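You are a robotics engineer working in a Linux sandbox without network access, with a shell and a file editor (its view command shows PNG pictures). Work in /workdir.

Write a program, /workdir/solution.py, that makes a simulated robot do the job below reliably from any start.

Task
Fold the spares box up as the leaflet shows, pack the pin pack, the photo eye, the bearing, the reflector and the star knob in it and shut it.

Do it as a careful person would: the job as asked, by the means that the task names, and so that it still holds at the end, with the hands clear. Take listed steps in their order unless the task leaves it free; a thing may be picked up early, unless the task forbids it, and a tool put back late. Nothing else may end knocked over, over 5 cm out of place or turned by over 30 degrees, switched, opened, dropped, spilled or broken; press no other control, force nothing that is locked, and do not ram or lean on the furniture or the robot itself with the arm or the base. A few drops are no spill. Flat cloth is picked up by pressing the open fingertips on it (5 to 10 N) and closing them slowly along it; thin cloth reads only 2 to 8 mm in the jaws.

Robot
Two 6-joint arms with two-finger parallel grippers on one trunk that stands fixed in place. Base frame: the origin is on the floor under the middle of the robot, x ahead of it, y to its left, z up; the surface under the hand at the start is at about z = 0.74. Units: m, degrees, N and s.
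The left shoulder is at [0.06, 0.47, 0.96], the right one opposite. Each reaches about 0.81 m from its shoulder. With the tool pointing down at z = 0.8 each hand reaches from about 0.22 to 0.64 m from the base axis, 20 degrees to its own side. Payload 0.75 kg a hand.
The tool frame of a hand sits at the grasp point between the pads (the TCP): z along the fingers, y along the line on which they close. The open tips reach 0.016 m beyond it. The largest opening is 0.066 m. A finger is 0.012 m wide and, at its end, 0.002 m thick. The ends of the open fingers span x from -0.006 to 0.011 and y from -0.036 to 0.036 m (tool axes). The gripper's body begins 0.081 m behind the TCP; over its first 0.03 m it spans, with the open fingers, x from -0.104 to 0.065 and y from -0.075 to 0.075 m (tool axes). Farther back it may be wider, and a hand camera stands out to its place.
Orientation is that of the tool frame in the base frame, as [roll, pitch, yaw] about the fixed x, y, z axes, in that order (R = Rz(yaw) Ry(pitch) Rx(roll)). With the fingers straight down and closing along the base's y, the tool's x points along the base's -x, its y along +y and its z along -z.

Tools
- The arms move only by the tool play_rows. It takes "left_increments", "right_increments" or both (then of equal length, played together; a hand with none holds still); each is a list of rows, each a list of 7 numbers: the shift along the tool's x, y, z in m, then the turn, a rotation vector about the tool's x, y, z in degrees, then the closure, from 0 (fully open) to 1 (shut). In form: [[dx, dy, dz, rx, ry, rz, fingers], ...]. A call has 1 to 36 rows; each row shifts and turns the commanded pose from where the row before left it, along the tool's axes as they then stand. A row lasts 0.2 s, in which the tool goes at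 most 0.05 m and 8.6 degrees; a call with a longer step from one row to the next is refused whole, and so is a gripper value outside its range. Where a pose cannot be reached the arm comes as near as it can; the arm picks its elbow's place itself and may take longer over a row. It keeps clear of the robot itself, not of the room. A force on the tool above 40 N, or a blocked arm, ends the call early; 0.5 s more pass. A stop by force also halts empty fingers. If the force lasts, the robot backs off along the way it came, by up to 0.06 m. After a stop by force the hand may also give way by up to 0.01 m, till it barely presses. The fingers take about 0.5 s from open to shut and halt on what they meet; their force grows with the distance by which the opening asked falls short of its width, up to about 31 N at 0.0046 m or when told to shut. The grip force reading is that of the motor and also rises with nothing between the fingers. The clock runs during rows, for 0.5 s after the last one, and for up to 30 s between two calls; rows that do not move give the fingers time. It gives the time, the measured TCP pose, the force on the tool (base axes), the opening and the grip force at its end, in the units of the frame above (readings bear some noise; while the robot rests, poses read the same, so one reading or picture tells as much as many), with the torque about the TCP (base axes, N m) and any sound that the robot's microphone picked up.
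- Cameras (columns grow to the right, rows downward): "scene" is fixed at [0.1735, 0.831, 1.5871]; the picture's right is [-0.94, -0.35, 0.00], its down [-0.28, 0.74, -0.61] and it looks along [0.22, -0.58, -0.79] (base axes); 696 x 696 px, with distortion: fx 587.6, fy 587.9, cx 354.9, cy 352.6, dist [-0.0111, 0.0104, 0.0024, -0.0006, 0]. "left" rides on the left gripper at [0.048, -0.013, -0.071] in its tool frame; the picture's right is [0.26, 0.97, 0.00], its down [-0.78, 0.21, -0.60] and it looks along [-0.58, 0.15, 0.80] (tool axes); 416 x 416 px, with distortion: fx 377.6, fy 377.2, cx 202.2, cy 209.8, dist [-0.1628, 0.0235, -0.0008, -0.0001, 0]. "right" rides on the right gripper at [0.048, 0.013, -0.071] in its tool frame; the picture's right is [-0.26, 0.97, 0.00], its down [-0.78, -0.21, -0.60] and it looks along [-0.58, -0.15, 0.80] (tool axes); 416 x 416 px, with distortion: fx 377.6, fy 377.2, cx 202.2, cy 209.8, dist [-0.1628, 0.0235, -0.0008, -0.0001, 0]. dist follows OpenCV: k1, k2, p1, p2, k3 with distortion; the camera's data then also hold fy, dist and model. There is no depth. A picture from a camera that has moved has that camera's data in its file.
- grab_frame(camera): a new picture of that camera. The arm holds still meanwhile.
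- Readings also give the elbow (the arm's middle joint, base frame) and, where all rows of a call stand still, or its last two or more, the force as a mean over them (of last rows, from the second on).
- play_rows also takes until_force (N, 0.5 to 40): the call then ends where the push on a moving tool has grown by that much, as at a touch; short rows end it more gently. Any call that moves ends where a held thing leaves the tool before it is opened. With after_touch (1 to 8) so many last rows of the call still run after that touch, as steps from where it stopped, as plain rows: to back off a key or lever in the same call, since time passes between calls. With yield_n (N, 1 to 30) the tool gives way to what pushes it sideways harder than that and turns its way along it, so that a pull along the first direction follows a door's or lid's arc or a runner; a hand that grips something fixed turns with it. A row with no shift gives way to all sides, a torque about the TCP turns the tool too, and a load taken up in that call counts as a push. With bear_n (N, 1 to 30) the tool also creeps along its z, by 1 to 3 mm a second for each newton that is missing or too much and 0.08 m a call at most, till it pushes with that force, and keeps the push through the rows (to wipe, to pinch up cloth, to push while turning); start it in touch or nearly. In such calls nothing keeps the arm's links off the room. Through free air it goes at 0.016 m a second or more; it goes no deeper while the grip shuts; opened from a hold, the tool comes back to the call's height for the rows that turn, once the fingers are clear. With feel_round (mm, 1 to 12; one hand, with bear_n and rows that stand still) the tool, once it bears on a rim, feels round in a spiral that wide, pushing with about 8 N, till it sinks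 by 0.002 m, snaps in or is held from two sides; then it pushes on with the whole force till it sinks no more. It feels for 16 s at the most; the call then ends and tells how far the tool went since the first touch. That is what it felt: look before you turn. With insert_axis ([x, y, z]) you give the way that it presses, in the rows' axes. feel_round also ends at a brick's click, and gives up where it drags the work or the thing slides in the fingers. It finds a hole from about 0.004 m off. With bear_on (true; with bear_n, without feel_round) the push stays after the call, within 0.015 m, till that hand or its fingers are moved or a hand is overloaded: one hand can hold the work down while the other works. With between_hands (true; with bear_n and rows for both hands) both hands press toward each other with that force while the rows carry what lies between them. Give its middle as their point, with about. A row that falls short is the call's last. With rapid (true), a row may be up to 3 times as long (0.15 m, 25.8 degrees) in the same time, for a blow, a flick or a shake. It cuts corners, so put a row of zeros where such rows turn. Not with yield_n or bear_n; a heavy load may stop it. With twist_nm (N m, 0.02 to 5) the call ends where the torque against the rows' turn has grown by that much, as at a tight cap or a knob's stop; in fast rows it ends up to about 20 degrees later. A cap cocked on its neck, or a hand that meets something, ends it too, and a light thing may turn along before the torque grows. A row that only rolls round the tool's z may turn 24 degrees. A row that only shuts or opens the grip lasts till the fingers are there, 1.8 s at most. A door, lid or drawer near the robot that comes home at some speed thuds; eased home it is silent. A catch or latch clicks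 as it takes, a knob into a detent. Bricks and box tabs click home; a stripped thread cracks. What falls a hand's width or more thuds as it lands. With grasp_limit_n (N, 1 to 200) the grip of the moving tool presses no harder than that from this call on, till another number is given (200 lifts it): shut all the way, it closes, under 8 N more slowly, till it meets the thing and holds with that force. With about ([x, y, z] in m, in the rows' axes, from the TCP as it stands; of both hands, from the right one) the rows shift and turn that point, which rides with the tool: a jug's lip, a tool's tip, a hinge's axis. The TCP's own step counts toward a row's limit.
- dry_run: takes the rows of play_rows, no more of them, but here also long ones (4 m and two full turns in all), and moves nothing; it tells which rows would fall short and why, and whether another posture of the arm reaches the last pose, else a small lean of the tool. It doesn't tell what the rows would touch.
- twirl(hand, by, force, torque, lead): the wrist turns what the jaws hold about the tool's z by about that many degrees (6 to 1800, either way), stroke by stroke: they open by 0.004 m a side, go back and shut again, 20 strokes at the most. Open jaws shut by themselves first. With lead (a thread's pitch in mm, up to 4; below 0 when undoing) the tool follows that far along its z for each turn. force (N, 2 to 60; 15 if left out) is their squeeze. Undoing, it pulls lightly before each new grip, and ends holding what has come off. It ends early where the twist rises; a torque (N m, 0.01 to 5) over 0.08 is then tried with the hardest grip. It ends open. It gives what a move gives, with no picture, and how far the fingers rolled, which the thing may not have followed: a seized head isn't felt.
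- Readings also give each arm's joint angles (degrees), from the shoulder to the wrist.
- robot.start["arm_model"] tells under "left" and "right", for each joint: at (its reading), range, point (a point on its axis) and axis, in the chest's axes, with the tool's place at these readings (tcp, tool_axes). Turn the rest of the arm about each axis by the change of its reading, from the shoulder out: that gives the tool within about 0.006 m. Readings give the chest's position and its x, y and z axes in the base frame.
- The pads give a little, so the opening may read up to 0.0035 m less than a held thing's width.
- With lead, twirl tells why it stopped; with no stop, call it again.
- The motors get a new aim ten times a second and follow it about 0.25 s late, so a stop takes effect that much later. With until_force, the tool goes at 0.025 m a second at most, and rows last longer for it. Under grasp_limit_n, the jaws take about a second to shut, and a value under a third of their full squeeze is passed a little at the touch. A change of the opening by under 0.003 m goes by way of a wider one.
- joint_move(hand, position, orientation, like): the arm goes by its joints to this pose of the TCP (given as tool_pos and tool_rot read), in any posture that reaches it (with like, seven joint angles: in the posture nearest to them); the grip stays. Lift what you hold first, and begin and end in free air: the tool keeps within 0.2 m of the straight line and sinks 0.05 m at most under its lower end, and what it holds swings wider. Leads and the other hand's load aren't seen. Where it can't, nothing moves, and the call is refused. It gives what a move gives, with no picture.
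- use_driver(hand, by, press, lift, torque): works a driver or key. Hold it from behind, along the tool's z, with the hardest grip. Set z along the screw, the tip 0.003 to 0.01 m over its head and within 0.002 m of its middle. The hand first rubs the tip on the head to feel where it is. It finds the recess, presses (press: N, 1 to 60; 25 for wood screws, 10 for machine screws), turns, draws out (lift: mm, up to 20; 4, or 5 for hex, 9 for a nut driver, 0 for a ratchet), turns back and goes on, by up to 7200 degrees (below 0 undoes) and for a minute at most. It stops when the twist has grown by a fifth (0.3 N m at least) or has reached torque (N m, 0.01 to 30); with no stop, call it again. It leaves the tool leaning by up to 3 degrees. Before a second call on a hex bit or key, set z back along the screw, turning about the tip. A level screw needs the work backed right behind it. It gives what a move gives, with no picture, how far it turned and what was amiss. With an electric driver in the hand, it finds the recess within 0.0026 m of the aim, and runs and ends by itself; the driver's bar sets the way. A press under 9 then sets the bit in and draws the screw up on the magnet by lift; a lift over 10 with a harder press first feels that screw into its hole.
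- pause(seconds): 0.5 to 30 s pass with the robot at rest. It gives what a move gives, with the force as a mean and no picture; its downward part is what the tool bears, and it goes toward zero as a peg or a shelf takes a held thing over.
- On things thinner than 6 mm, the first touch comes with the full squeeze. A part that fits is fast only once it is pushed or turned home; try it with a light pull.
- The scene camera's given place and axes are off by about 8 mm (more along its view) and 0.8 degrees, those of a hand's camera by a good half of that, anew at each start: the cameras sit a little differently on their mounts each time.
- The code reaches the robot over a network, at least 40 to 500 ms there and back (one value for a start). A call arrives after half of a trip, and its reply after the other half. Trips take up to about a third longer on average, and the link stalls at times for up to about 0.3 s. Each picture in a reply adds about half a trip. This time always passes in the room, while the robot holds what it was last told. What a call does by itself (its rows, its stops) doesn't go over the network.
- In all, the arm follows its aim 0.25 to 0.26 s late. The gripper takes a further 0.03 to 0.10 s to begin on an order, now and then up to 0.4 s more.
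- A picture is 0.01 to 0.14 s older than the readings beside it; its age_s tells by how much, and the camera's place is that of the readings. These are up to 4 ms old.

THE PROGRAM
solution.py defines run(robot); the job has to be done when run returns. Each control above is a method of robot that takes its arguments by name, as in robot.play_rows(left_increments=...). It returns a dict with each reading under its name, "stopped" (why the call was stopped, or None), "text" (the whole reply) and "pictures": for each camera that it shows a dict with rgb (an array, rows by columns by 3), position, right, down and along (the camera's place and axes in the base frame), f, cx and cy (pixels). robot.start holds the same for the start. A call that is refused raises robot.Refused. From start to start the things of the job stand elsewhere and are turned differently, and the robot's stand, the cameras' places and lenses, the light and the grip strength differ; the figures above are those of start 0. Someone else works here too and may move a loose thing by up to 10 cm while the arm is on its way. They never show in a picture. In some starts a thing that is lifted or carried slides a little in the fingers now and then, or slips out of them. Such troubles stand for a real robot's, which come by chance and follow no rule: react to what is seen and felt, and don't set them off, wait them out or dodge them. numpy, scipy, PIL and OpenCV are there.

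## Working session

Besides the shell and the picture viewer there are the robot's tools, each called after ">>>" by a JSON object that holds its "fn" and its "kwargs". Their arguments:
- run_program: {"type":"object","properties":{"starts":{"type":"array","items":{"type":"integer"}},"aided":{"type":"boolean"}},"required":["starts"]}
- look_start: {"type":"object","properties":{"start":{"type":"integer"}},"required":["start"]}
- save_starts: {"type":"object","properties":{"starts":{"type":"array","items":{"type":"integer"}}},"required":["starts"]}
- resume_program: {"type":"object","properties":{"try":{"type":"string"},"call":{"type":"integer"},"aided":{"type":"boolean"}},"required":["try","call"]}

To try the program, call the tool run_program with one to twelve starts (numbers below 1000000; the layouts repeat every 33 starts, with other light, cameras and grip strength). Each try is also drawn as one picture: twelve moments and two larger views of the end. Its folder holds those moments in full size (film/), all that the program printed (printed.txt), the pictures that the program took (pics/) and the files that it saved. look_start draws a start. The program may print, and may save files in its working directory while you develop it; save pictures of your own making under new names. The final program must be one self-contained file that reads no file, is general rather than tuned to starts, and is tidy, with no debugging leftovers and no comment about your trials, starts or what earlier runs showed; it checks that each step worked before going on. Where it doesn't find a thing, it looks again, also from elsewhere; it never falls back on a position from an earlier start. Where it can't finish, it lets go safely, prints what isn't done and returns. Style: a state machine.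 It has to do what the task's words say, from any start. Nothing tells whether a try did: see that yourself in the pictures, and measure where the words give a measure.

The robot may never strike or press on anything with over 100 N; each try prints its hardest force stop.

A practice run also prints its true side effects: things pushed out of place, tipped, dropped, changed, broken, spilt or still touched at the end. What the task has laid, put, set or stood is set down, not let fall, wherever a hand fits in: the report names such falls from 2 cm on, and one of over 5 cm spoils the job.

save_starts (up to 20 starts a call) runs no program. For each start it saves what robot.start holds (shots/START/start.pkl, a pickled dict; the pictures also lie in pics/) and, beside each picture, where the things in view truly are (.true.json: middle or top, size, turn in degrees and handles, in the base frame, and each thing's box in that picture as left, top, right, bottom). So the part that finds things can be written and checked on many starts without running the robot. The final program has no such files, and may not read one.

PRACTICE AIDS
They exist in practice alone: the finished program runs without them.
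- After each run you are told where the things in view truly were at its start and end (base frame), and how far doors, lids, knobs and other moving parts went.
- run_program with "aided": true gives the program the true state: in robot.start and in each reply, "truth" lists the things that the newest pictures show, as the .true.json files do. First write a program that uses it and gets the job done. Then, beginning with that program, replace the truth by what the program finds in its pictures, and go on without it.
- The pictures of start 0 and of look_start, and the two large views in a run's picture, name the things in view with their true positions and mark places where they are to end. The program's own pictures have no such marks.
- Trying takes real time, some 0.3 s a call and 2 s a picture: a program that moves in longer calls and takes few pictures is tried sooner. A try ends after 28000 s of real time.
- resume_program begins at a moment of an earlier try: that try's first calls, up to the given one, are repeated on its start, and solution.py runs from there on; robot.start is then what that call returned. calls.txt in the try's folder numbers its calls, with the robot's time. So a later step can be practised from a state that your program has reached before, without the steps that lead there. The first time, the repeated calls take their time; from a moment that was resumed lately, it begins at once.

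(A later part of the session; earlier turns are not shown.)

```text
truly, at the start (base frame, m): spares box middle [0.413, 0.279, 0.741], turned 33.0 degrees; pin pack middle [0.576, 0.044, 0.751], turned -67.0 degrees; spares box inside top [0.412, 0.28, 0.743], turned 33.0 degrees; photo eye middle [0.584, -0.082, 0.75], turned 4.0 degrees; bearing middle [0.47, -0.212, 0.748], turned 121.0 degrees; reflector middle [0.382, -0.073, 0.748], turned 55.0 degrees; star knob middle [0.302, 0.014, 0.752], turned -14.0 degrees; spares box left side middle [0.321, 0.22, 0.741], turned to 0.0 degrees (shut 90.0, open 0.0); spares box left front ear middle [0.377, 0.132, 0.741], turned to -0.0 degrees (shut 90.0, open 0.0); spares box front wall middle [0.468, 0.193, 0.741], turned to -0.0 degrees (shut 90.0, open 0.0); spares box wall top middle [0.482, 0.171, 0.741], turned to -0.0 degrees (shut 90.0, open 0.0); spares box inner wall middle [0.495, 0.15, 0.741], turned to 0.0 degrees (shut 90.0, open 0.0); spares box left back ear middle [0.266, 0.305, 0.741], turned to 0.0 degrees (shut 90.0, open 0.0); spares box back wall middle [0.358, 0.364, 0.741], turned to -0.0 degrees (shut 90.0, open 0.0); spares box right side middle [0.505, 0.337, 0.741], turned to 0.0 degrees (shut 90.0, open 0.0); spares box right front ear middle [0.561, 0.25, 0.741], turned to -0.0 degrees (shut 90.0, open 0.0)
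truly, at the end (base frame, m): spares box middle [0.372, -0.012, 0.741], turned 3.0 degrees; pin pack middle [0.319, -0.015, 0.754], turned -84.0 degrees; spares box inside top [0.372, -0.01, 0.743], turned 3.0 degrees; bearing middle [0.414, -0.037, 0.751], turned -179.0 degrees; reflector middle [0.417, 0.021, 0.751], turned 93.0 degrees; star knob middle [0.367, 0.03, 0.755], turned -15.0 degrees; spares box left front ear middle [0.319, -0.091, 0.764], turned to 89.6 degrees (shut 90.0, open 0.0); spares box wall top middle [0.376, -0.088, 0.787], turned to 80.3 degrees (shut 90.0, open 0.0); spares box front wall middle [0.376, -0.091, 0.764], turned to 89.4 degrees (shut 90.0, open 0.0); spares box lid flap middle [0.376, -0.08, 0.769], turned to 88.1 degrees (shut 90.0, open 0.0); spares box inner wall middle [0.376, -0.084, 0.765], turned to 98.7 degrees (shut 90.0, open 0.0); spares box left side middle [0.286, -0.017, 0.764], turned to 91.0 degrees (shut 90.0, open 0.0); spares box left lid wing middle [0.292, -0.013, 0.77], turned to 97.5 degrees (shut 90.0, open 0.0); spares box left back ear middle [0.307, 0.057, 0.763], turned to 97.9 degrees (shut 90.0, open 0.0); spares box lid middle [0.371, -0.005, 0.787], turned to 91.6 degrees (shut 90.0, open 0.0); spares box back wall middle [0.367, 0.068, 0.764], turned to 88.1 degrees (shut 90.0, open 0.0)
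truly, parts that move: spares box left side turns from 90 (shut) to 0 (open) degrees: 0 at the start, 0 to 157.7 on the way, 91 at the end; spares box left front ear turns from 90 (shut) to 0 (open) degrees: -0 at the start, -69.1 to 149 on the way, 89.6 at the end; spares box front wall turns from 90 (shut) to 0 (open) degrees: -0 at the start, -0.2 to 90 on the way, 89.4 at the end; spares box wall top turns from 90 (shut) to 0 (open) degrees: -0 at the start, -0.1 to 97.7 on the way, 80.3 at the end; spares box inner wall turns from 90 (shut) to 0 (open) degrees: 0 at the start, 0 to 109.7 on the way, 98.7 at the end; spares box left back ear turns from 90 (shut) to 0 (open) degrees: 0 at the start, -69 to 172 on the way, 97.9 at the end; spares box back wall turns from 90 (shut) to 0 (open) degrees: -0 at the start, -0.4 to 91 on the way, 88.1 at the end; spares box right side turns from 90 (shut) to 0 (open) degrees: 0 at the start, 0 to 153.9 on the way, 89.9 at the end
The box is folded, packed and shut.

start 109: the program ran to its end; ended at 1448 s after 624 calls; force stops 0; side effects: none; picture: runs/084_start109/film.png
truly, at the start (base frame, m): spares box middle [0.405, 0.284, 0.741], turned 56.0 degrees; pin pack middle [0.302, 0.092, 0.751], turned -173.0 degrees; spares box inside top [0.404, 0.285, 0.743], turned 56.0 degrees; photo eye middle [0.432, -0.182, 0.75], turned -62.0 degrees; bearing middle [0.612, -0.069, 0.748], turned 176.0 degrees; reflector middle [0.299, 0.006, 0.748], turned 99.0 degrees; star knob middle [0.461, -0.096, 0.752], turned -143.0 degrees; spares box left side middle [0.344, 0.194, 0.741], turned to 0.0 degrees (shut 90.0, open 0.0); spares box front wall middle [0.489, 0.226, 0.741], turned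 to -0.0 degrees (shut 90.0, open 0.0); spares box back wall middle [0.321, 0.341, 0.741], turned to -0.0 degrees (shut 90.0, open 0.0); spares box wall top middle [0.511, 0.211, 0.741], turned to -0.0 degrees (shut 90.0, open 0.0); spares box right side middle [0.467, 0.374, 0.741], turned to -0.0 degrees (shut 90.0, open 0.0); spares box left front ear middle [0.43, 0.135, 0.741], turned to -0.0 degrees (shut 90.0, open 0.0); spares box left back ear middle [0.26, 0.251, 0.741], turned to 0.0 degrees (shut 90.0, open 0.0); spares box inner wall middle [0.532, 0.197, 0.741], turned to 0.0 degrees (shut 90.0, open 0.0); spares box right front ear middle [0.553, 0.314, 0.741], turned to -0.0 degrees (shut 90.0, open 0.0)
truly, at the end (base frame, m): spares box middle [0.393, -0.013, 0.741], turned 2.0 degrees; spares box wall top middle [0.396, -0.089, 0.787], turned to 80.2 degrees (shut 90.0, open 0.0); spares box front wall middle [0.397, -0.092, 0.764], turned to 89.4 degrees (shut 90.0, open 0.0); spares box left side middle [0.307, -0.016, 0.764], turned to 90.9 degrees (shut 90.0, open 0.0); spares box inner wall middle [0.396, -0.085, 0.766], turned to 98.7 degrees (shut 90.0, open 0.0); spares box left lid wing middle [0.313, -0.012, 0.767], turned to 96.2 degrees (shut 90.0, open 0.0); spares box lid flap middle [0.396, -0.081, 0.764], turned to 86.8 degrees (shut 90.0, open 0.0); spares box lid middle [0.393, -0.006, 0.784], turned to 93.1 degrees (shut 90.0, open 0.0); spares box back wall middle [0.39, 0.067, 0.764], turned to 88.4 degrees (shut 90.0, open 0.0); spares box right lid wing middle [0.472, -0.005, 0.767], turned to 98.7 degrees (shut 90.0, open 0.0); spares box right side middle [0.48, -0.009, 0.764], turned to 89.9 degrees (shut 90.0, open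 0.0)
truly, parts that move: spares box left side turns from 90 (shut) to 0 (open) degrees: 0 at the start, 0 to 152.9 on the way, 90.9 at the end; spares box front wall turns from 90 (shut) to 0 (open) degrees: -0 at the start, -0.2 to 90.5 on the way, 89.4 at the end; spares box back wall turns from 90 (shut) to 0 (open) degrees: -0 at the start, -0.2 to 91.5 on the way, 88.4 at the end; spares box wall top turns from 90 (shut) to 0 (open) degrees: -0 at the start, -0.1 to 97.2 on the way, 80.2 at the end; spares box right side turns from 90 (shut) to 0 (open) degrees: -0 at the start, -0 to 154.8 on the way, 89.9 at the end; spares box left front ear turns from 90 (shut) to 0 (open) degrees: -0 at the start, -53.5 to 145.4 on the way, 89.6 at the end; spares box left back ear turns from 90 (shut) to 0 (open) degrees: 0 at the start, -53.4 to 172 on the way, 111.8 at the end; spares box inner wall turns from 90 (shut) to 0 (open) degrees: 0 at the start, -0.1 to 109.4 on the way, 98.7 at the end
The box is folded, packed and shut.

start 110: the program ran to its end; ended at 1061 s after 551 calls; force stops 0; side effects: none; picture: runs/084_start110/film.png
truly, at the start (base frame, m): spares box middle [0.34, 0.233, 0.741], turned 7.0 degrees; pin pack middle [0.343, -0.052, 0.751], turned 172.0 degrees; spares box inside top [0.34, 0.235, 0.743], turned 7.0 degrees; photo eye middle [0.372, -0.308, 0.75], turned 64.0 degrees; bearing middle [0.594, -0.253, 0.748], turned 72.0 degrees; reflector middle [0.337, -0.169, 0.748], turned -147.0 degrees; star knob middle [0.467, 0.023, 0.752], turned -123.0 degrees; spares box front wall middle [0.353, 0.132, 0.741], turned to -0.0 degrees (shut 90.0, open 0.0); spares box wall top middle [0.356, 0.107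, 0.741], turned to -0.0 degrees (shut 90.0, open 0.0); spares box inner wall middle [0.359, 0.082, 0.741], turned to 0.0 degrees (shut 90.0, open 0.0); spares box left front ear middle [0.245, 0.116, 0.741], turned to -0.0 degrees (shut 90.0, open 0.0); spares box left side middle [0.232, 0.22, 0.741], turned to 0.0 degrees (shut 90.0, open 0.0); spares box right front ear middle [0.461, 0.144, 0.741], turned to -0.0 degrees (shut 90.0, open 0.0); spares box right side middle [0.448, 0.247, 0.741], turned to 0.0 degrees (shut 90.0, open 0.0); spares box back wall middle [0.327, 0.334, 0.741], turned to -0.0 degrees (shut 90.0, open 0.0); spares box left back ear middle [0.219, 0.32, 0.741], turned to 0.0 degrees (shut 90.0, open 0.0)
truly, at the end (base frame, m): spares box middle [0.385, 0.0, 0.741], turned 4.0 degrees; spares box inside top [0.385, 0.002, 0.743], turned 4.0 degrees; spares box left side middle [0.299, -0.005, 0.764], turned to 90.7 degrees (shut 90.0, open 0.0); spares box left lid wing middle [0.306, -0.001, 0.766], turned to 99.4 degrees (shut 90.0, open 0.0); spares box wall top middle [0.39, -0.076, 0.787], turned to 81.0 degrees (shut 90.0, open 0.0); spares box back wall middle [0.38, 0.08, 0.764], turned to 88.6 degrees (shut 90.0, open 0.0); spares box front wall middle [0.39, -0.079, 0.764], turned to 89.4 degrees (shut 90.0, open 0.0); spares box inner wall middle [0.39, -0.072, 0.765], turned to 98.0 degrees (shut 90.0, open 0.0); spares box lid flap middle [0.389, -0.068, 0.762], turned to 86.2 degrees (shut 90.0, open 0.0); spares box lid middle [0.385, 0.006, 0.783], turned to 93.8 degrees (shut 90.0, open 0.0)
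truly, parts that move: spares box front wall turns from 90 (shut) to 0 (open) degrees: -0 at the start, -0.2 to 90 on the way, 89.4 at the end; spares box wall top turns from 90 (shut) to 0 (open) degrees: -0 at the start, -0.1 to 97.3 on the way, 81 at the end; spares box inner wall turns from 90 (shut) to 0 (open) degrees: 0 at the start, 0 to 110 on the way, 98 at the end; spares box left front ear turns from 90 (shut) to 0 (open) degrees: -0 at the start, -60.2 to 143.5 on the way, 89.6 at the end; spares box left side turns from 90 (shut) to 0 (open) degrees: 0 at the start, 0 to 155.1 on the way, 90.7 at the end; spares box right front ear turns from 90 (shut) to 0 (open) degrees: -0 at the start, -46.3 to 152.2 on the way, 89.6 at the end; spares box right side turns from 90 (shut) to 0 (open) degrees: 0 at the start, 0 to 153.1 on the way, 89.8 at the end; spares box back wall turns from 90 (shut) to 0 (open) degrees: -0 at the start, -0.4 to 90.9 on the way, 88.6 at the end
The box is folded, packed and shut.

start 111: the program ran to its end; ended at 1371 s after 652 calls; force stops 1, the hardest at 40 N; side effects: none; picture: runs/084_start111/film.png
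truly, at the start (base frame, m): spares box middle [0.31, 0.341, 0.741], turned 25.0 degrees; pin pack middle [0.54, 0.111, 0.751], turned -94.0 degrees; spares box inside top [0.309, 0.342, 0.743], turned 25.0 degrees; photo eye middle [0.587, -0.012, 0.75], turned 10.0 degrees; bearing middle [0.399, 0.002, 0.748], turned -115.0 degrees; reflector middle [0.364, 0.106, 0.748], turned 176.0 degrees; star knob middle [0.484, -0.111, 0.752], turned -79.0 degrees; spares box front wall middle [0.354, 0.249, 0.741], turned to -0.0 degrees (shut 90.0, open 0.0); spares box right front ear middle [0.453, 0.294, 0.741], turned to -0.0 degrees (shut 90.0, open 0.0); spares box right side middle [0.409, 0.388, 0.741], turned to 0.0 degrees (shut 90.0, open 0.0); spares box wall top middle [0.365, 0.226, 0.741], turned to -0.0 degrees (shut 90.0, open 0.0); spares box inner wall middle [0.376, 0.203, 0.741], turned to 0.0 degrees (shut 90.0, open 0.0); spares box right back ear middle [0.365, 0.479, 0.741], turned to 0.0 degrees (shut 90.0, open 0.0); spares box back wall middle [0.266, 0.433, 0.741], turned to -0.0 degrees (shut 90.0, open 0.0); spares box left front ear middle [0.256, 0.2, 0.741], turned to -0.0 degrees (shut 90.0, open 0.0); spares box left side middle [0.211, 0.294, 0.741], turned to 0.0 degrees (shut 90.0, open 0.0)
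truly, at the end (base frame, m): spares box middle [0.393, -0.003, 0.741], turned 2.0 degrees; pin pack middle [0.339, -0.005, 0.754], turned -91.0 degrees; spares box inside top [0.393, -0.001, 0.743], turned 2.0 degrees; photo eye middle [0.384, -0.02, 0.753], turned 89.0 degrees; bearing middle [0.435, -0.032, 0.751], turned -106.0 degrees; star knob middle [0.393, 0.03, 0.755], turned -30.0 degrees; spares box left front ear middle [0.338, -0.081, 0.764], turned to 89.6 degrees (shut 90.0, open 0.0); spares box wall top middle [0.396, -0.079, 0.787], turned to 80.8 degrees (shut 90.0, open 0.0); spares box front wall middle [0.396, -0.082, 0.764], turned to 89.4 degrees (shut 90.0, open 0.0); spares box inner wall middle [0.396, -0.075, 0.765], turned to 98.1 degrees (shut 90.0, open 0.0); spares box left side middle [0.307, -0.006, 0.764], turned to 90.3 degrees (shut 90.0, open 0.0); spares box left lid wing middle [0.314, -0.002, 0.767], turned to 99.3 degrees (shut 90.0, open 0.0); spares box left back ear middle [0.329, 0.066, 0.764], turned to 99.1 degrees (shut 90.0, open 0.0); spares box lid middle [0.393, 0.003, 0.784], turned to 93.5 degrees (shut 90.0, open 0.0); spares box back wall middle [0.39, 0.077, 0.764], turned to 88.5 degrees (shut 90.0, open 0.0); spares box right side middle [0.48, 0.0, 0.764], turned to 89.9 degrees (shut 90.0, open 0.0)
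truly, parts that move: spares box front wall turns from 90 (shut) to 0 (open) degrees: -0 at the start, -0.2 to 89.9 on the way, 89.4 at the end; spares box right front ear turns from 90 (shut) to 0 (open) degrees: -0 at the start, -41.1 to 152.8 on the way, 89.6 at the end; spares box right side turns from 90 (shut) to 0 (open) degrees: 0 at the start, 0 to 149.6 on the way, 89.9 at the end; spares box wall top turns from 90 (shut) to 0 (open) degrees: -0 at the start, -0.1 to 97.5 on the way, 80.8 at the end; spares box inner wall turns from 90 (shut) to 0 (open) degrees: 0 at the start, -0.1 to 109 on the way, 98.1 at the end; spares box right back ear turns from 90 (shut) to 0 (open) degrees: 0 at the start, -41.1 to 172 on the way, 98.6 at the end; spares box back wall turns from 90 (shut) to 0 (open) degrees: -0 at the start, -0.2 to 91 on the way, 88.5 at the end; spares box left front ear turns from 90 (shut) to 0 (open) degrees: -0 at the start, -59.4 to 148.6 on the way, 89.6 at the end
Trouble while folding in the front ears: the star knob has come down on something
The box is folded, packed and shut.
```

```bash
cd /workdir; ls runs | tail -30; wc -l lib/*.py; cat lib/g_find.py
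```

```text
080_start85
081_start85
082_start53
082_start58
082_start59
082_start62
082_start63
082_start65
082_start75
082_start80
082_start81
082_start82
082_start83
082_start85
083_start0
083_start19
083_start20
083_start25
084_start100
084_start101
084_start102
084_start103
084_start104
084_start105
084_start106
084_start107
084_start108
084_start109
084_start110
084_start111
   159 lib/a_geo.py
    84 lib/b_box.py
   202 lib/c_see.py
   209 lib/d_est.py
   235 lib/e_arm.py
    62 lib/f_fold.py
   100 lib/g_find.py
   126 lib/h_parts.py
   254 lib/i_bench.py
   271 lib/j_handle.py
   362 lib/k_folder.py
   320 lib/l_job.py
   123 lib/x_dev.py
  2507 total


# ---------------------------------------------------------------- finding things on the table

class Raster:
    """A level grid of points: rows run along x and columns along y."""

    def __init__(self, low, high, step, z=0.0):
        self.low, self.step, self.z = np.array(low[:2], float), step, z
        x, y = np.meshgrid(*[np.arange(low[k], high[k] + step / 2, step) for k in (0, 1)], indexing='ij')
        self.points = np.stack([x, y, np.full_like(x, z)], -1)

    def of(self, view, image):
        """An image as it falls on the grid; 0 outside the picture."""
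        uv = view.project(self.points)
        values = sample(image, uv)
        values[~view.inside(uv, 1)] = 0
        return values

    def shadow(self, view, solids):
        """The cells that convex solids cover as the camera sees them."""
        mask = np.zeros(self.points.shape[:2], np.uint8)
        for solid in solids:
            cells = (view.at_height(view.project(solid), self.z)[:, :2] - self.low) / self.step
            cv2.fillConvexPoly(mask, cv2.convexHull(np.round(cells[:, ::-1] * 8).astype(np.int32)), 1, cv2.LINE_8, 3)
        return mask.astype(np.float32)


def around(p, radius, step, z=0.0):
    radius = step * np.ceil(radius / step)
    return Raster(p - radius, p + radius, step, z)


def peak_of(scores, raster):
    """The highest score, and its place to a fraction of a cell."""
    i, j = np.unravel_index(scores.argmax(), scores.shape)
    p = raster.points[i, j].copy()
    if 0 < i < scores.shape[0] - 1 and 0 < j < scores.shape[1] - 1:
        for axis, (a, b, c) in enumerate((scores[i - 1:i + 2, j], scores[i, j - 1:j + 2])):
            p[axis] += raster.step * (a - c) / min(2 * (a - 2 * b + c), -1e-9)
    return float(scores[i, j]), p * (1, 1, 0)


def search_box(view, box, yaws):
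    """Where the box, folded as it is, covers most card and least else in a picture: the best boxes first."""
    area = Raster((-150, -600), (1000, 1000), 5)
    tan, seen = area.of(view, view.tan), area.of(view, 1 - view.hidden)
    middle = (np.abs(area.points[..., 0] - 430) < 200) & (np.abs(area.points[..., 1] - 200) < 450) & (seen > 0.5)
    if middle.sum() < 100:
        return []
    limit = np.percentile(tan[middle], [8, 95]).mean()
    card = (np.clip((tan - limit) / 0.03, -1, 1) * seen - 0.05 * (1 - seen)).astype(np.float32)
    found = []
    for yaw in yaws:
        frames = Box(box.p, rot(yaw * Z), box.fold).frames()
        sheets = [np.c_[outline, np.zeros(len(outline))] @ frames[name][0].T + frames[name][1] for name, outline in SHEETS]
        shape = around(box.p, 340, 5).shadow(view, sheets)
        found.append((*peak_of(cv2.filter2D(card, -1, shape, borderType=cv2.BORDER_CONSTANT), area), yaw))
    peaks = [f for k, f in enumerate(found) if f[0] >= max(found[k - 1][0], found[(k + 1) % len(found)][0])]
    return [Box(p, rot(yaw * Z), box.fold) for _, p, yaw in sorted(peaks, key=lambda f: -f[0])]


class Table:
    """The table's near edge and right end, and the leaflet that stands on it, from a scene picture."""

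    def __init__(self, view):
        area = Raster((130, -520), (900, 800), 2)
        colour = np.log(cv2.GaussianBlur(area.of(view, view.soft), (0, 0), 1.2) + 20)
        seen = cv2.erode(area.of(view, 1 + 0 * view.hidden), disc(6)) > 0.5
        x, y = area.points[:, 0, 0], area.points[0, :, 1]
        span = (y > -200) & (y < 550)
        self.near = self.edge(colour[:, span], seen[:, span], x, 320, 295)
        span = (x > self.near + 20) & (x < 650)
        self.right = self.edge(colour[span].swapaxes(0, 1), seen[span].T, y, -170, -210)
        light = colour.min(2)
        middle = np.ix_((x > 330) & (x < 520), (y > -200) & (y < 550))
        smooth = cv2.connectedComponents((cv2.morphologyEx(light, cv2.MORPH_GRADIENT, disc(2)) < 0.06).astype(np.uint8))[1]
        bare = np.isin(smooth, 1 + np.flatnonzero(np.bincount(smooth[middle].ravel())[1:] > 1000))
        white = (light > np.median(light[middle]) + 0.2) & ~bare & (x[:, None] > 470) & (y > self.right)
        _, labels, stats, _ = cv2.connectedComponentsWithStats(cv2.morphologyEx(white.astype(np.uint8), cv2.MORPH_OPEN, disc(3)))
        sheet = np.isin(labels, 1 + np.flatnonzero(stats[1:, cv2.CC_STAT_AREA] > 1200))
        sheet = cv2.morphologyEx(sheet.astype(np.uint8), cv2.MORPH_CLOSE, disc(30)) > 0
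        self.front = np.array([(x[sheet[:, j].argmax()], y[j], 0) for j in range(0, len(y), 8) if sheet[:, j].any()]).reshape(-1, 3)
        self.leaflet = np.concatenate([self.front + vec(0.3 * z, 0, z) for z in range(0, 330, 25)]
                                      + [self.front + vec(back, 0, 20) for back in range(25, 200, 25)])

    @staticmethod
    def edge(colour, seen, along, start, otherwise):
        """Going down the first axis from a start, the first line that runs right across."""
        change = np.ma.masked_array(colour[4:] - colour[:-4], np.repeat(~seen[2:-2, :, None], 3, 2))
        strength = np.linalg.norm(np.ma.median(change, axis=1).filled(0), axis=1) * (seen[2:-2].mean(1) > 0.2)
        lines = [at for k, at in enumerate(along[2:-2]) if at < start and strength[k] > 0.06
                 and strength[k] >= strength[max(0, k - 3):k + 4].max()]
        if lines:
            return max(lines)
        return min(otherwise, along[seen.mean(1) > 0.3].min() + 20)

    def margin(self, points):
        """How far points lie inside the table's edges."""
        return np.minimum(points[..., 0] - self.near, points[..., 1] - self.right)
```

```bash
cd /workdir; cat lib/i_bench.py; cat lib/h_parts.py
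```

```text
# ---------------------------------------------------------------- knowing where things are, and getting about among them

AMPLE = 12.0


class Bench(Rig):
    """The robot at its table: it keeps track of the box and the parts, and moves the hands clear of them."""

    def __init__(self, robot):
        super().__init__(robot)
        view = self.belief.adopt(View('scene', robot.start['pictures']['scene']))
        self.table, self.parts, self.box_found = Table(view), spare_parts(), False
        self.home = {hand: self.rest_pose(hand, view.p) for hand in HANDS}
        self.unsure, self.worked, self.stuck = {}, {}, 0
        self.belief.expect_box(view.at_height(view.centre, 0), 0)

    @property
    def box(self):
        return self.belief.box

    # ---- getting about

    @staticmethod
    def rest_pose(hand, eye):
        """A pose beside the shoulder in which the arm hides least of the table from the scene camera."""
        spots = Raster((230, -350), (650, 650), 50).points.reshape(-1, 3)
        sight = spots[:, None] + (eye - spots)[:, None] * np.arange(100, 620, 25)[:, None] / eye[2]

        def cost(pose):
            joints, _, p, _ = chain(hand, inverse(hand, *pose))
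            near = [distance_to_line(sight, a, b) < radius for a, b, radius in
                    ((joints[1], joints[2], 50), (joints[2], joints[3], 45), (joints[3], p, 95))]
            return np.any(near, 0).any(1).sum() + np.linalg.norm(p - vec(400, 100, 0)) / 100
        ways = [-MIRROR[hand] * a for a in range(-90, 136, 15)]
        return min(((SHOULDER[hand] + 260 * heading(a) + 5 * Z, tool(a)) for a in ways), key=cost)

    def obstacles(self, hand=None, box=None, without=None):
        """Points on all that a hand must keep clear of; with a hand named, on the other arm too.

        The box counts as it stands, unless another one is given in its stead or False leaves it out.
        """
        clouds = [self.table.leaflet] + ([self.arm[OTHER[hand]].cloud()] if hand else [vec(2000, 0, 0)[None]])
        clouds += [part.points() for part in self.parts if part.p is not None and part is not without]
        if box is not False and self.box_found:
            cloud = box_cloud(box or self.box)
            clouds.append(cloud[cloud[:, 2] > 8])
        return np.concatenate(clouds)

    def ease(self, hand, poses, cloud, gap=WIDEST, load=None):
        """The least margin, in degrees of joint travel or millimetres of clearance, of some poses; at most AMPLE."""
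        least = min([AMPLE] + [room(hand, *pose[:2]) for pose in poses])
        if least < 0:
            return least - AMPLE
        blocks = hand_blocks(gap) if load is None else np.r_[hand_blocks(gap), [load.block]]
        return min([least] + [min(stoop(hand, *pose[:2]), clearance(hand, *pose[:2], blocks, cloud)) for pose in poses])

    def travel(self, hand, p, R, gap=None, height=80.0):
        """Through free air: up, across by the joints and down again, as low as the things in the way allow."""
        arm, cloud, routes = self.arm[hand], self.obstacles(hand), []
        for rise, draw in product((0, 30, 70, 130), (0, 120)):
            ends = [raised(hand, at, axes, height + rise) for at, axes in ((arm.p, arm.R), (p, R))]
            if min(room(hand, *end) for end in ends) < 0:
                continue
            first, last = (inverse(hand, *end) for end in ends)
            route = []
            for t in np.linspace(0, 1, int(np.abs(last - first).max() / 7) + 2):
                at, axes = forward(hand, first + (last - first) * t)
                at = at + draw * sin(180 * t) * unit((SHOULDER[hand] - at) * (1, 1, 0))
                route.append(raised(hand, at, axes, min(ends[0][0][2], ends[1][0][2])))
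            spare = [clearance(hand, *pose, hand_blocks(max(arm.gap, gap or 0)) if arm.load is None else
                               np.r_[hand_blocks(arm.opening), [arm.load.block]], cloud)
                     if room(hand, *pose) > 0 else -100 for pose in route]
            routes.append((min(spare), route))
            if min(spare) > 8:
                break
        if not routes:
            raise Trouble(f'the {hand} hand has no way to {p.round()}')
        route = max(routes, key=lambda r: r[0])[1]
        self.move(**{hand: [to(*route[0]), to(gap=gap, push=0)] + [to(*pose) for pose in route[1:]] + [to(p, R)]},
                  stride=40, turn=8, free=True)

    def rest(self, *hands):
        for hand in hands:
            if np.linalg.norm(self.arm[hand].p - self.home[hand][0]) > 30:
                self.travel(hand, *self.home[hand], WIDEST, 120)

    def withdraw(self, hand):
        """Stops pushing, loosens the grip and draws the fingers back and up."""
        arm = self.arm[hand]
        if arm.p[2] > 190:
            return
        gap = min(WIDEST, arm.opening + 12) if arm.opening > 1 else 0
        self.move(**{hand: [to(push=0), to(gap=gap), to(), to()]})
        p = arm.p - 35 * arm.R[:, 2]
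        self.move(**{hand: [to(p), to(*raised(hand, p, arm.R, p[2] + 45))]}, stride=15, free=True)

    # ---- looking

    def doubt(self, names, *outcomes):
        """Notes that one crease or a tuple of them is being worked: the next look tries these outcomes, the likeliest first."""
        self.unsure[names] = [dict(zip(np.atleast_1d(names).tolist(), np.atleast_1d(angles))) for angles in outcomes]
        for name, angle in self.unsure[names][0].items():
            self.belief.expect_fold(name, angle, 7)
            angles = [outcome[name] for outcome in self.unsure[names]]
            self.worked[name] = np.arange(min(angles) - 15, max(angles) + 21, 5)

    def best_fit(self, prior, views, widest=40):
        """Fits the box; tries the other outcomes for the creases in doubt, and other angles for a lately worked one that is amiss."""
        def retry(folds):
            trial = prior.copy()
            for crease, angle in {**{crease: best.box.fold[crease] for crease in unsure}, **folds}.items():
                trial.expect_fold(crease, angle, 7)
            return trial.fit(views, widest)
        best, unsure = prior.copy().fit(views, widest), {name for outcomes in self.unsure.values() for name in outcomes[0]}
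        for outcomes in self.unsure.values():
            for outcome in outcomes[1:]:
                if (trial := retry(outcome)).merit > best.merit + 3:
                    best = trial
        for name in sorted(self.worked, key=CREASES.index):
            panel, doubted = NAMES.index(name), name in unsure
            if best.agreement() > 0.45 and (best.agreement(name) < 0.6 if doubted else best.missed[panel] > max(8, best.matched[panel])):
                trial = retry({name: best.scan(views, name, self.worked[name])})
                if trial.merit > best.merit + 8 and (doubted or trial.matched[panel] > max(8, 1.5 * trial.missed[panel])):
                    best = trial
                    unsure.add(name)
        return best

    def believe(self, belief, views):
        self.belief, self.unsure = belief, {}
        for view in views:
            belief.place(view)
        for part in self.parts:
            if part.packed:
                part.p, part.yaw = self.box.at(*part.packed[0]), self.box.yaw + part.packed[1]

    def look(self, *cameras, shift=2.5, enough=0.5):
        """Fits the box to new pictures, and gives the first of them. After repeated trouble a poorer fit will do."""
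        views, enough = [self.picture(camera) for camera in cameras], max(0.3, enough - 0.06 * self.stuck)
        self.belief.expect_box(shift=shift, turn=shift / 2.5)
        self.belief.loosen_folds(1.0)
        best = self.best_fit(self.belief, views)
        if best.agreement() < enough and 'scene' not in cameras:
            views.append(self.picture('scene'))
            best = self.best_fit(self.belief, views)
        if best.agreement() < enough:
            raise Trouble('the box is not as it was')
        self.believe(best, views)
        return views[0]

    def find_box(self, view):
        """Looks for the box in a picture, where it was and then all over; tells whether it is there."""
        trials = []
        for box in [self.box] * self.box_found + search_box(view, self.box, range(-180, 180, 4))[:3]:
            trial = self.belief.copy()
            trial.expect_box(box.p, box.yaw, 60, 5)
            trial.loosen_folds(2.0)
            trials.append(self.best_fit(trial, [view], 14))
            if trials[-1].agreement() > 0.65:
                break
        best = max(trials, key=lambda belief: belief.merit, default=None)
        if best is None or best.agreement() < (0.45 if view.camera == 'scene' else 0.6) or best.matched.sum() < 60:
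            return False
        self.believe(best, [view])
        self.box_found = True
        return True

    def sight_box(self, hand):
        """Fits the box to a hand's picture, however far off that hand's readings may be; tells whether that worked."""
        view, trial = self.picture(hand), self.belief.copy()
        for box in search_box(view, trial.box, trial.box.yaw + np.arange(-9, 10, 3))[:1]:
            trial.take_in(view, box)
        if trial.fit([view], 20).agreement() < 0.65 or trial.matched.sum() < 60:
            return False
        self.believe(trial, [view])
        self.arm[hand].settle()
        return True

    def viewpoints(self, hand, target, distances):
        """Free poses from which the hand camera sees a spot: distance, pose and wrist angles."""
        cloud, azimuth, found = self.obstacles(hand), bearing(target - SHOULDER[hand]), []
        for distance, swing, elevation, spin in product(distances, (0, -30, 30, -60, 60), (60, 45, 33), (0, -40, 40, -80, 80)):
            p, R = self.aimed(hand, target, distance, azimuth + swing, elevation, spin)
            if 240 < p[0] < 540 and p[2] > 85 and -R[2, 2] > cos(40) and self.ease(hand, [(p, R)], cloud) > 10:
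                wrist = inverse(hand, p, R)[3:]
                if abs(wrist[2]) < 100:
                    found.append((distance, (p, R), wrist))
        return found

    def overlooks(self):
        """Pictures from one hand camera after the other that together cover the table."""
        for hand, x, y in (('right', 420, -200), ('right', 420, 0), ('left', 480, 200), ('right', 580, -150), ('left', 420, 450)):
            self.rest(OTHER[hand])
            options = self.viewpoints(hand, vec(x, y, 0), (330, 400))
            if options:
                self.travel(hand, *max(options, key=lambda o: o[1][0][2])[1], WIDEST)
                yield self.picture(hand)

    # ---- finding the parts

    def note(self, part, p, yaw):
        """Notes where a part lies, and whether that is in the box."""
        local = self.box.local(p) * (1, 1, 0) + CARD * Z
        part.packed = (local, yaw - self.box.yaw) if self.box.fold['back'] > 25 and np.abs(local).max() < 78 else None
        part.p, part.yaw = self.box.at(*local) if part.packed else p * (1, 1, 0), yaw

    def spot(self, part, view, reach, leniency=0.0):
        """Looks for a part near where it was, beside the others; tells whether it is there. One that has fallen may look odd."""
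        def vacant(points):
            others = [other for other in self.parts if other.p is not None and other is not part]
            return np.all([outside(hull_of(other.points()), points) > 4 for other in others], 0)
        likeness, p, yaw = part.find(view, part.p, reach, vacant)
        if likeness < part.enough - max(leniency, 0.2 * part.fallen):
            return False
        self.note(part, p, yaw)
        return True

    def find_parts(self, view):
        """Looks all over the table in a picture for the parts that are neither packed nor out of its sight."""
        def in_sight(points):
            uv = view.project(points)
            return view.inside(uv, 8) & (sample(covered, uv) < 0.5)

        def allowed(points):
            leaflet = np.interp(points[..., 1], *self.table.front.T[1::-1], left=1e3, right=1e3) if len(self.table.front) else 1e3
            return (self.table.margin(points) > 0) & (points[..., 0] < np.minimum(leaflet, 760)) & in_sight(points)
        covered = np.maximum(cv2.dilate(view.arms, disc(8)), silhouette(self.box, view))
        for part in self.parts:
            if part.packed or (part.p is not None and (not in_sight(part.points()).all() or self.spot(part, view, 20))):
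                continue
            likeness, p, yaw = part.find(view, vec(450, 80, 0), 560, allowed)
            if likeness > part.enough + (0 if part.p is None else 0.1):
                self.note(part, p, yaw)

    def seek(self, part, hand):
        """Looks for a part from farther off, all round where it was. One set into the box that shows nowhere else is still there."""
        for _, pose, _ in sorted(self.viewpoints(hand, part.p, (260, 330)), key=lambda option: -option[1][0][2])[:4:3]:
            self.travel(hand, *pose, WIDEST)
            if self.spot(part, self.picture(hand), 130):
                return
        if not part.packed:
            part.p = None
            raise Trouble(f'the {part.name} is not where it was')

    def hunt_parts(self):
        """Looks over the table with both hand cameras, and lastly on the box, till every part has been seen."""
        views = self.overlooks()
        while any(part.p is None for part in self.parts) and (view := next(views, None)):
            self.find_parts(view)
        for part in self.parts:
            if part.p is None:
                part.p = self.box.p
                self.seek(part, 'left')


# ---------------------------------------------------------------- the spare parts

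WHITE, PRINT, BLUE, YELLOW, RED = (215, 215, 210), (165, 165, 162), (45, 80, 160), (205, 170, 25), (185, 30, 30)
ORANGE, STEEL, BLACK, BRASS = (175, 75, 55), (125, 125, 125), (55, 55, 55), (200, 160, 75)


def oblong(first, last, width):
    return np.array([(first, -width / 2, 0), (last, -width / 2, 0), (last, width / 2, 0), (first, width / 2, 0)], float)


def circle(diameter):
    return np.array([diameter / 2 * heading(a) for a in range(0, 360, 15)])


def traits(rgb):
    """Brightness, redness and yellowness, in a measure that the strength of the light only shifts."""
    red, green, blue = np.moveaxis(np.log(np.asarray(rgb, np.float32) + 20), -1, 0)
    return np.stack([(red + green + blue) / 3, red - green, 0.6 * (green - blue)], -1)


def dull_glare(picture, tint, radius):
    """Glare pales a glossy colour but keeps its hue: each patch of that hue gets its full colour back, over glare and print."""
    redness, yellowness = picture[..., 0] - picture[..., 1], picture[..., 1] - picture[..., 2]
    strength = {YELLOW: np.minimum(yellowness - redness - 28, redness + 12), BLUE: -yellowness - 14,
                RED: np.minimum(redness - 20, redness - 4.5 * yellowness)}[tint]
    weight, light = (cv2.morphologyEx(np.clip(image, 0, 1), cv2.MORPH_CLOSE, disc(radius))[..., None]
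                     for image in (strength / 10, picture.max(2) / max(tint)))
    picture += weight * (light * tint - picture)


def lighten_card(picture, tan):
    """Makes all card equally light, so that its shaded corners do not pass for something black."""
    weight = np.clip((tan - 0.07) / 0.05, 0, 1)
    picture *= 1 + (weight * np.maximum(130 / (picture.mean(2) + 1) - 1, 0))[..., None]


class Part:
    """A part: its outline, its looks (layers of outline, foot, top and colour), how it is gripped and where it goes.

    It is gripped across its own y axis. period is the turn after which it looks the same, 0 for a round part.
    While it lies in the box, packed holds its place and heading in the box's axes. Once fallen, it may lie on its side.
    """

    def __init__(self, name, outline, height, period, width, level, berth, tint, layers):
        self.name, self.outline, self.height, self.period = name, outline, height, period
        self.width, self.level, self.berth, self.tint, self.layers = width, level, berth, tint, layers
        self.p, self.yaw, self.packed, self.fallen = None, 0.0, None, False
        self.enough = {BLACK: 0.65, ORANGE: 0.5}.get(tint, 0.58)
        length, breadth = outline[:, :2].max(0)
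        self.block = np.array([(-length, -breadth, level - height), (length, breadth, level)])

    def points(self, p=None, yaw=None):
        """Points round the part's top."""
        p, yaw = (self.p, self.yaw) if p is None else (p, yaw)
        ring = np.concatenate([corner + np.arange(0, length, 12)[:, None] * along
                               for corner, along, length, _ in zip(*sides_of(self.outline[:, :2]))])
        return p + np.c_[ring, np.full(len(ring), self.height)] @ rot(yaw * Z).T

    def sketch(self, view, p, yaw, window, ground):
        """How the part would look on a raster, and the cells that it and a margin round it cover."""
        picture = np.zeros(window.points.shape, np.float32) + ground
        covered = np.zeros(window.points.shape[:2], np.float32)
        for outline, foot, top, colour in self.layers:
            flat = p + outline @ rot(yaw * Z).T
            for solid, shade in ((np.r_[flat + foot * Z, flat + top * Z], 0.62), (flat + top * Z, 1.0)):
                cells = window.shadow(view, [solid])
                picture[cells > 0] = shade * vec(*colour)
                covered = np.maximum(covered, cells)
        return picture, cv2.dilate(covered, disc(int(7 / window.step)))

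    def match(self, view, p, reach, step, yaws, allowed=None):
        """The likeness (up to 1), place and heading of the best match within reach of p."""
        level = p[2] + self.layers[-1][2]
        area, window = around(p, reach, step, level), around(p, np.abs(self.outline).max() + 22, step, level)
        rim = len(window.points) // 2 * step
        whole = Raster(area.low - rim, area.points[-1, -1, :2] + rim, step, level)
        picture = whole.of(view, view.soft)
        seen = picture.any(2) & (whole.of(view, view.arms) < 0.5)
        if seen.sum() < 100:
            return 0.0, p, self.yaw
        if self.tint == BLACK:
            lighten_card(picture, whole.of(view, view.tan))
        picture[~seen] = ground = np.median(picture[seen], 0)
        if self.tint in (YELLOW, RED, BLUE):
            dull_glare(picture, self.tint, int(5 / step))
        picture = traits(picture) - traits(ground)
        energy, open_cells = (picture ** 2).sum(2), 1 if allowed is None else allowed(area.points)
        hue = (traits(self.tint) - traits(ground)) * np.float32((1, 0, 0) if self.tint == BLACK else (0, 1, 1))
        tint = picture @ (hue / (hue @ hue))
        found = []
        for yaw in yaws:
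            drawn, mask = self.sketch(view, p, yaw, window, ground)
            sketch = traits(cv2.GaussianBlur(drawn, (0, 0), 0.8))
            sketch = (sketch - sketch[mask > 0].mean(0)) * mask[..., None]
            sums = [cv2.matchTemplate(image, mask, cv2.TM_CCORR) for image in (energy, *cv2.split(picture))]
            spread = np.maximum(sums[0] - sum(s ** 2 for s in sums[1:]) / mask.sum(), 0.35 * (sketch ** 2).sum())
            likeness = cv2.matchTemplate(picture, sketch, cv2.TM_CCORR) / np.sqrt(spread * (sketch ** 2).sum())
            tinted = cv2.erode((np.abs(drawn - self.tint).sum(2) < 60).astype(np.float32), disc(int(1.5 / step)))
            likeness *= np.clip(cv2.matchTemplate(tint, tinted, cv2.TM_CCORR) / max(tinted.sum(), 1) / 0.4, 0, 1)
            found.append((*peak_of(likeness * open_cells, area), yaw))
        likeness, place, yaw = max(found, key=lambda f: f[0])
        return likeness, place + p[2] * Z, yaw

    def find(self, view, p, reach, allowed=None):
        """A coarse search, then a fine one. A part with a coloured end is also tried swung round about that end."""
        _, p, yaw = self.match(view, p, reach, 2.5, np.arange(0, max(self.period, 1), 15), allowed)
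        guesses = [(p, yaw)] + [(p + 2 * self.layers[-1][0].mean(0) @ rot(yaw * Z).T, yaw + 180)] * (self.period == 360)
        return max((self.match(view, p, 6, 1.0, yaw + np.arange(-10, 11, 2) if self.period else [0.0]) for p, yaw in guesses),
                   key=lambda found: found[0])


def spare_parts():
    """The parts, in the order in which they are packed. Berths are in the box's axes, with each part along its y."""
    return [
        Part('pin pack', oblong(-45, 45, 28), 22, 360, 28, 6, (-48, 0), BLUE,
             [(oblong(-45, 45, 28), 0, 22, WHITE), (oblong(-28, 41, 12), 22, 22, PRINT), (oblong(-45, -32, 28), 22, 22, BLUE)]),
        Part('photo eye', oblong(-35, 35, 30), 20, 180, 30, 6, (-6, -22), YELLOW, [(oblong(-23, 23, 30), 0, 20, YELLOW)]),
        Part('bearing', circle(40), 17, 0, 40, 4, (41, -30), ORANGE,
             [(circle(40), 0, 17, STEEL), (circle(35), 17, 17, ORANGE), (circle(23), 17, 17, STEEL), (circle(17), 17, 17, BLACK)]),
        Part('reflector', oblong(-25, 25, 36), 16, 180, 36, 5, (43, 27), RED,
             [(oblong(-25, 25, 36), 0, 15, WHITE), (oblong(-22, 22, 30), 16, 16, RED)]),
        Part('star knob', circle(40), 24, 0, 36, 3, (-4, 37), BLACK,
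             [(circle(37), 0, 12, BLACK), (circle(18), 12, 24, BLACK), (circle(11), 24, 24, BRASS)]),
    ]
```

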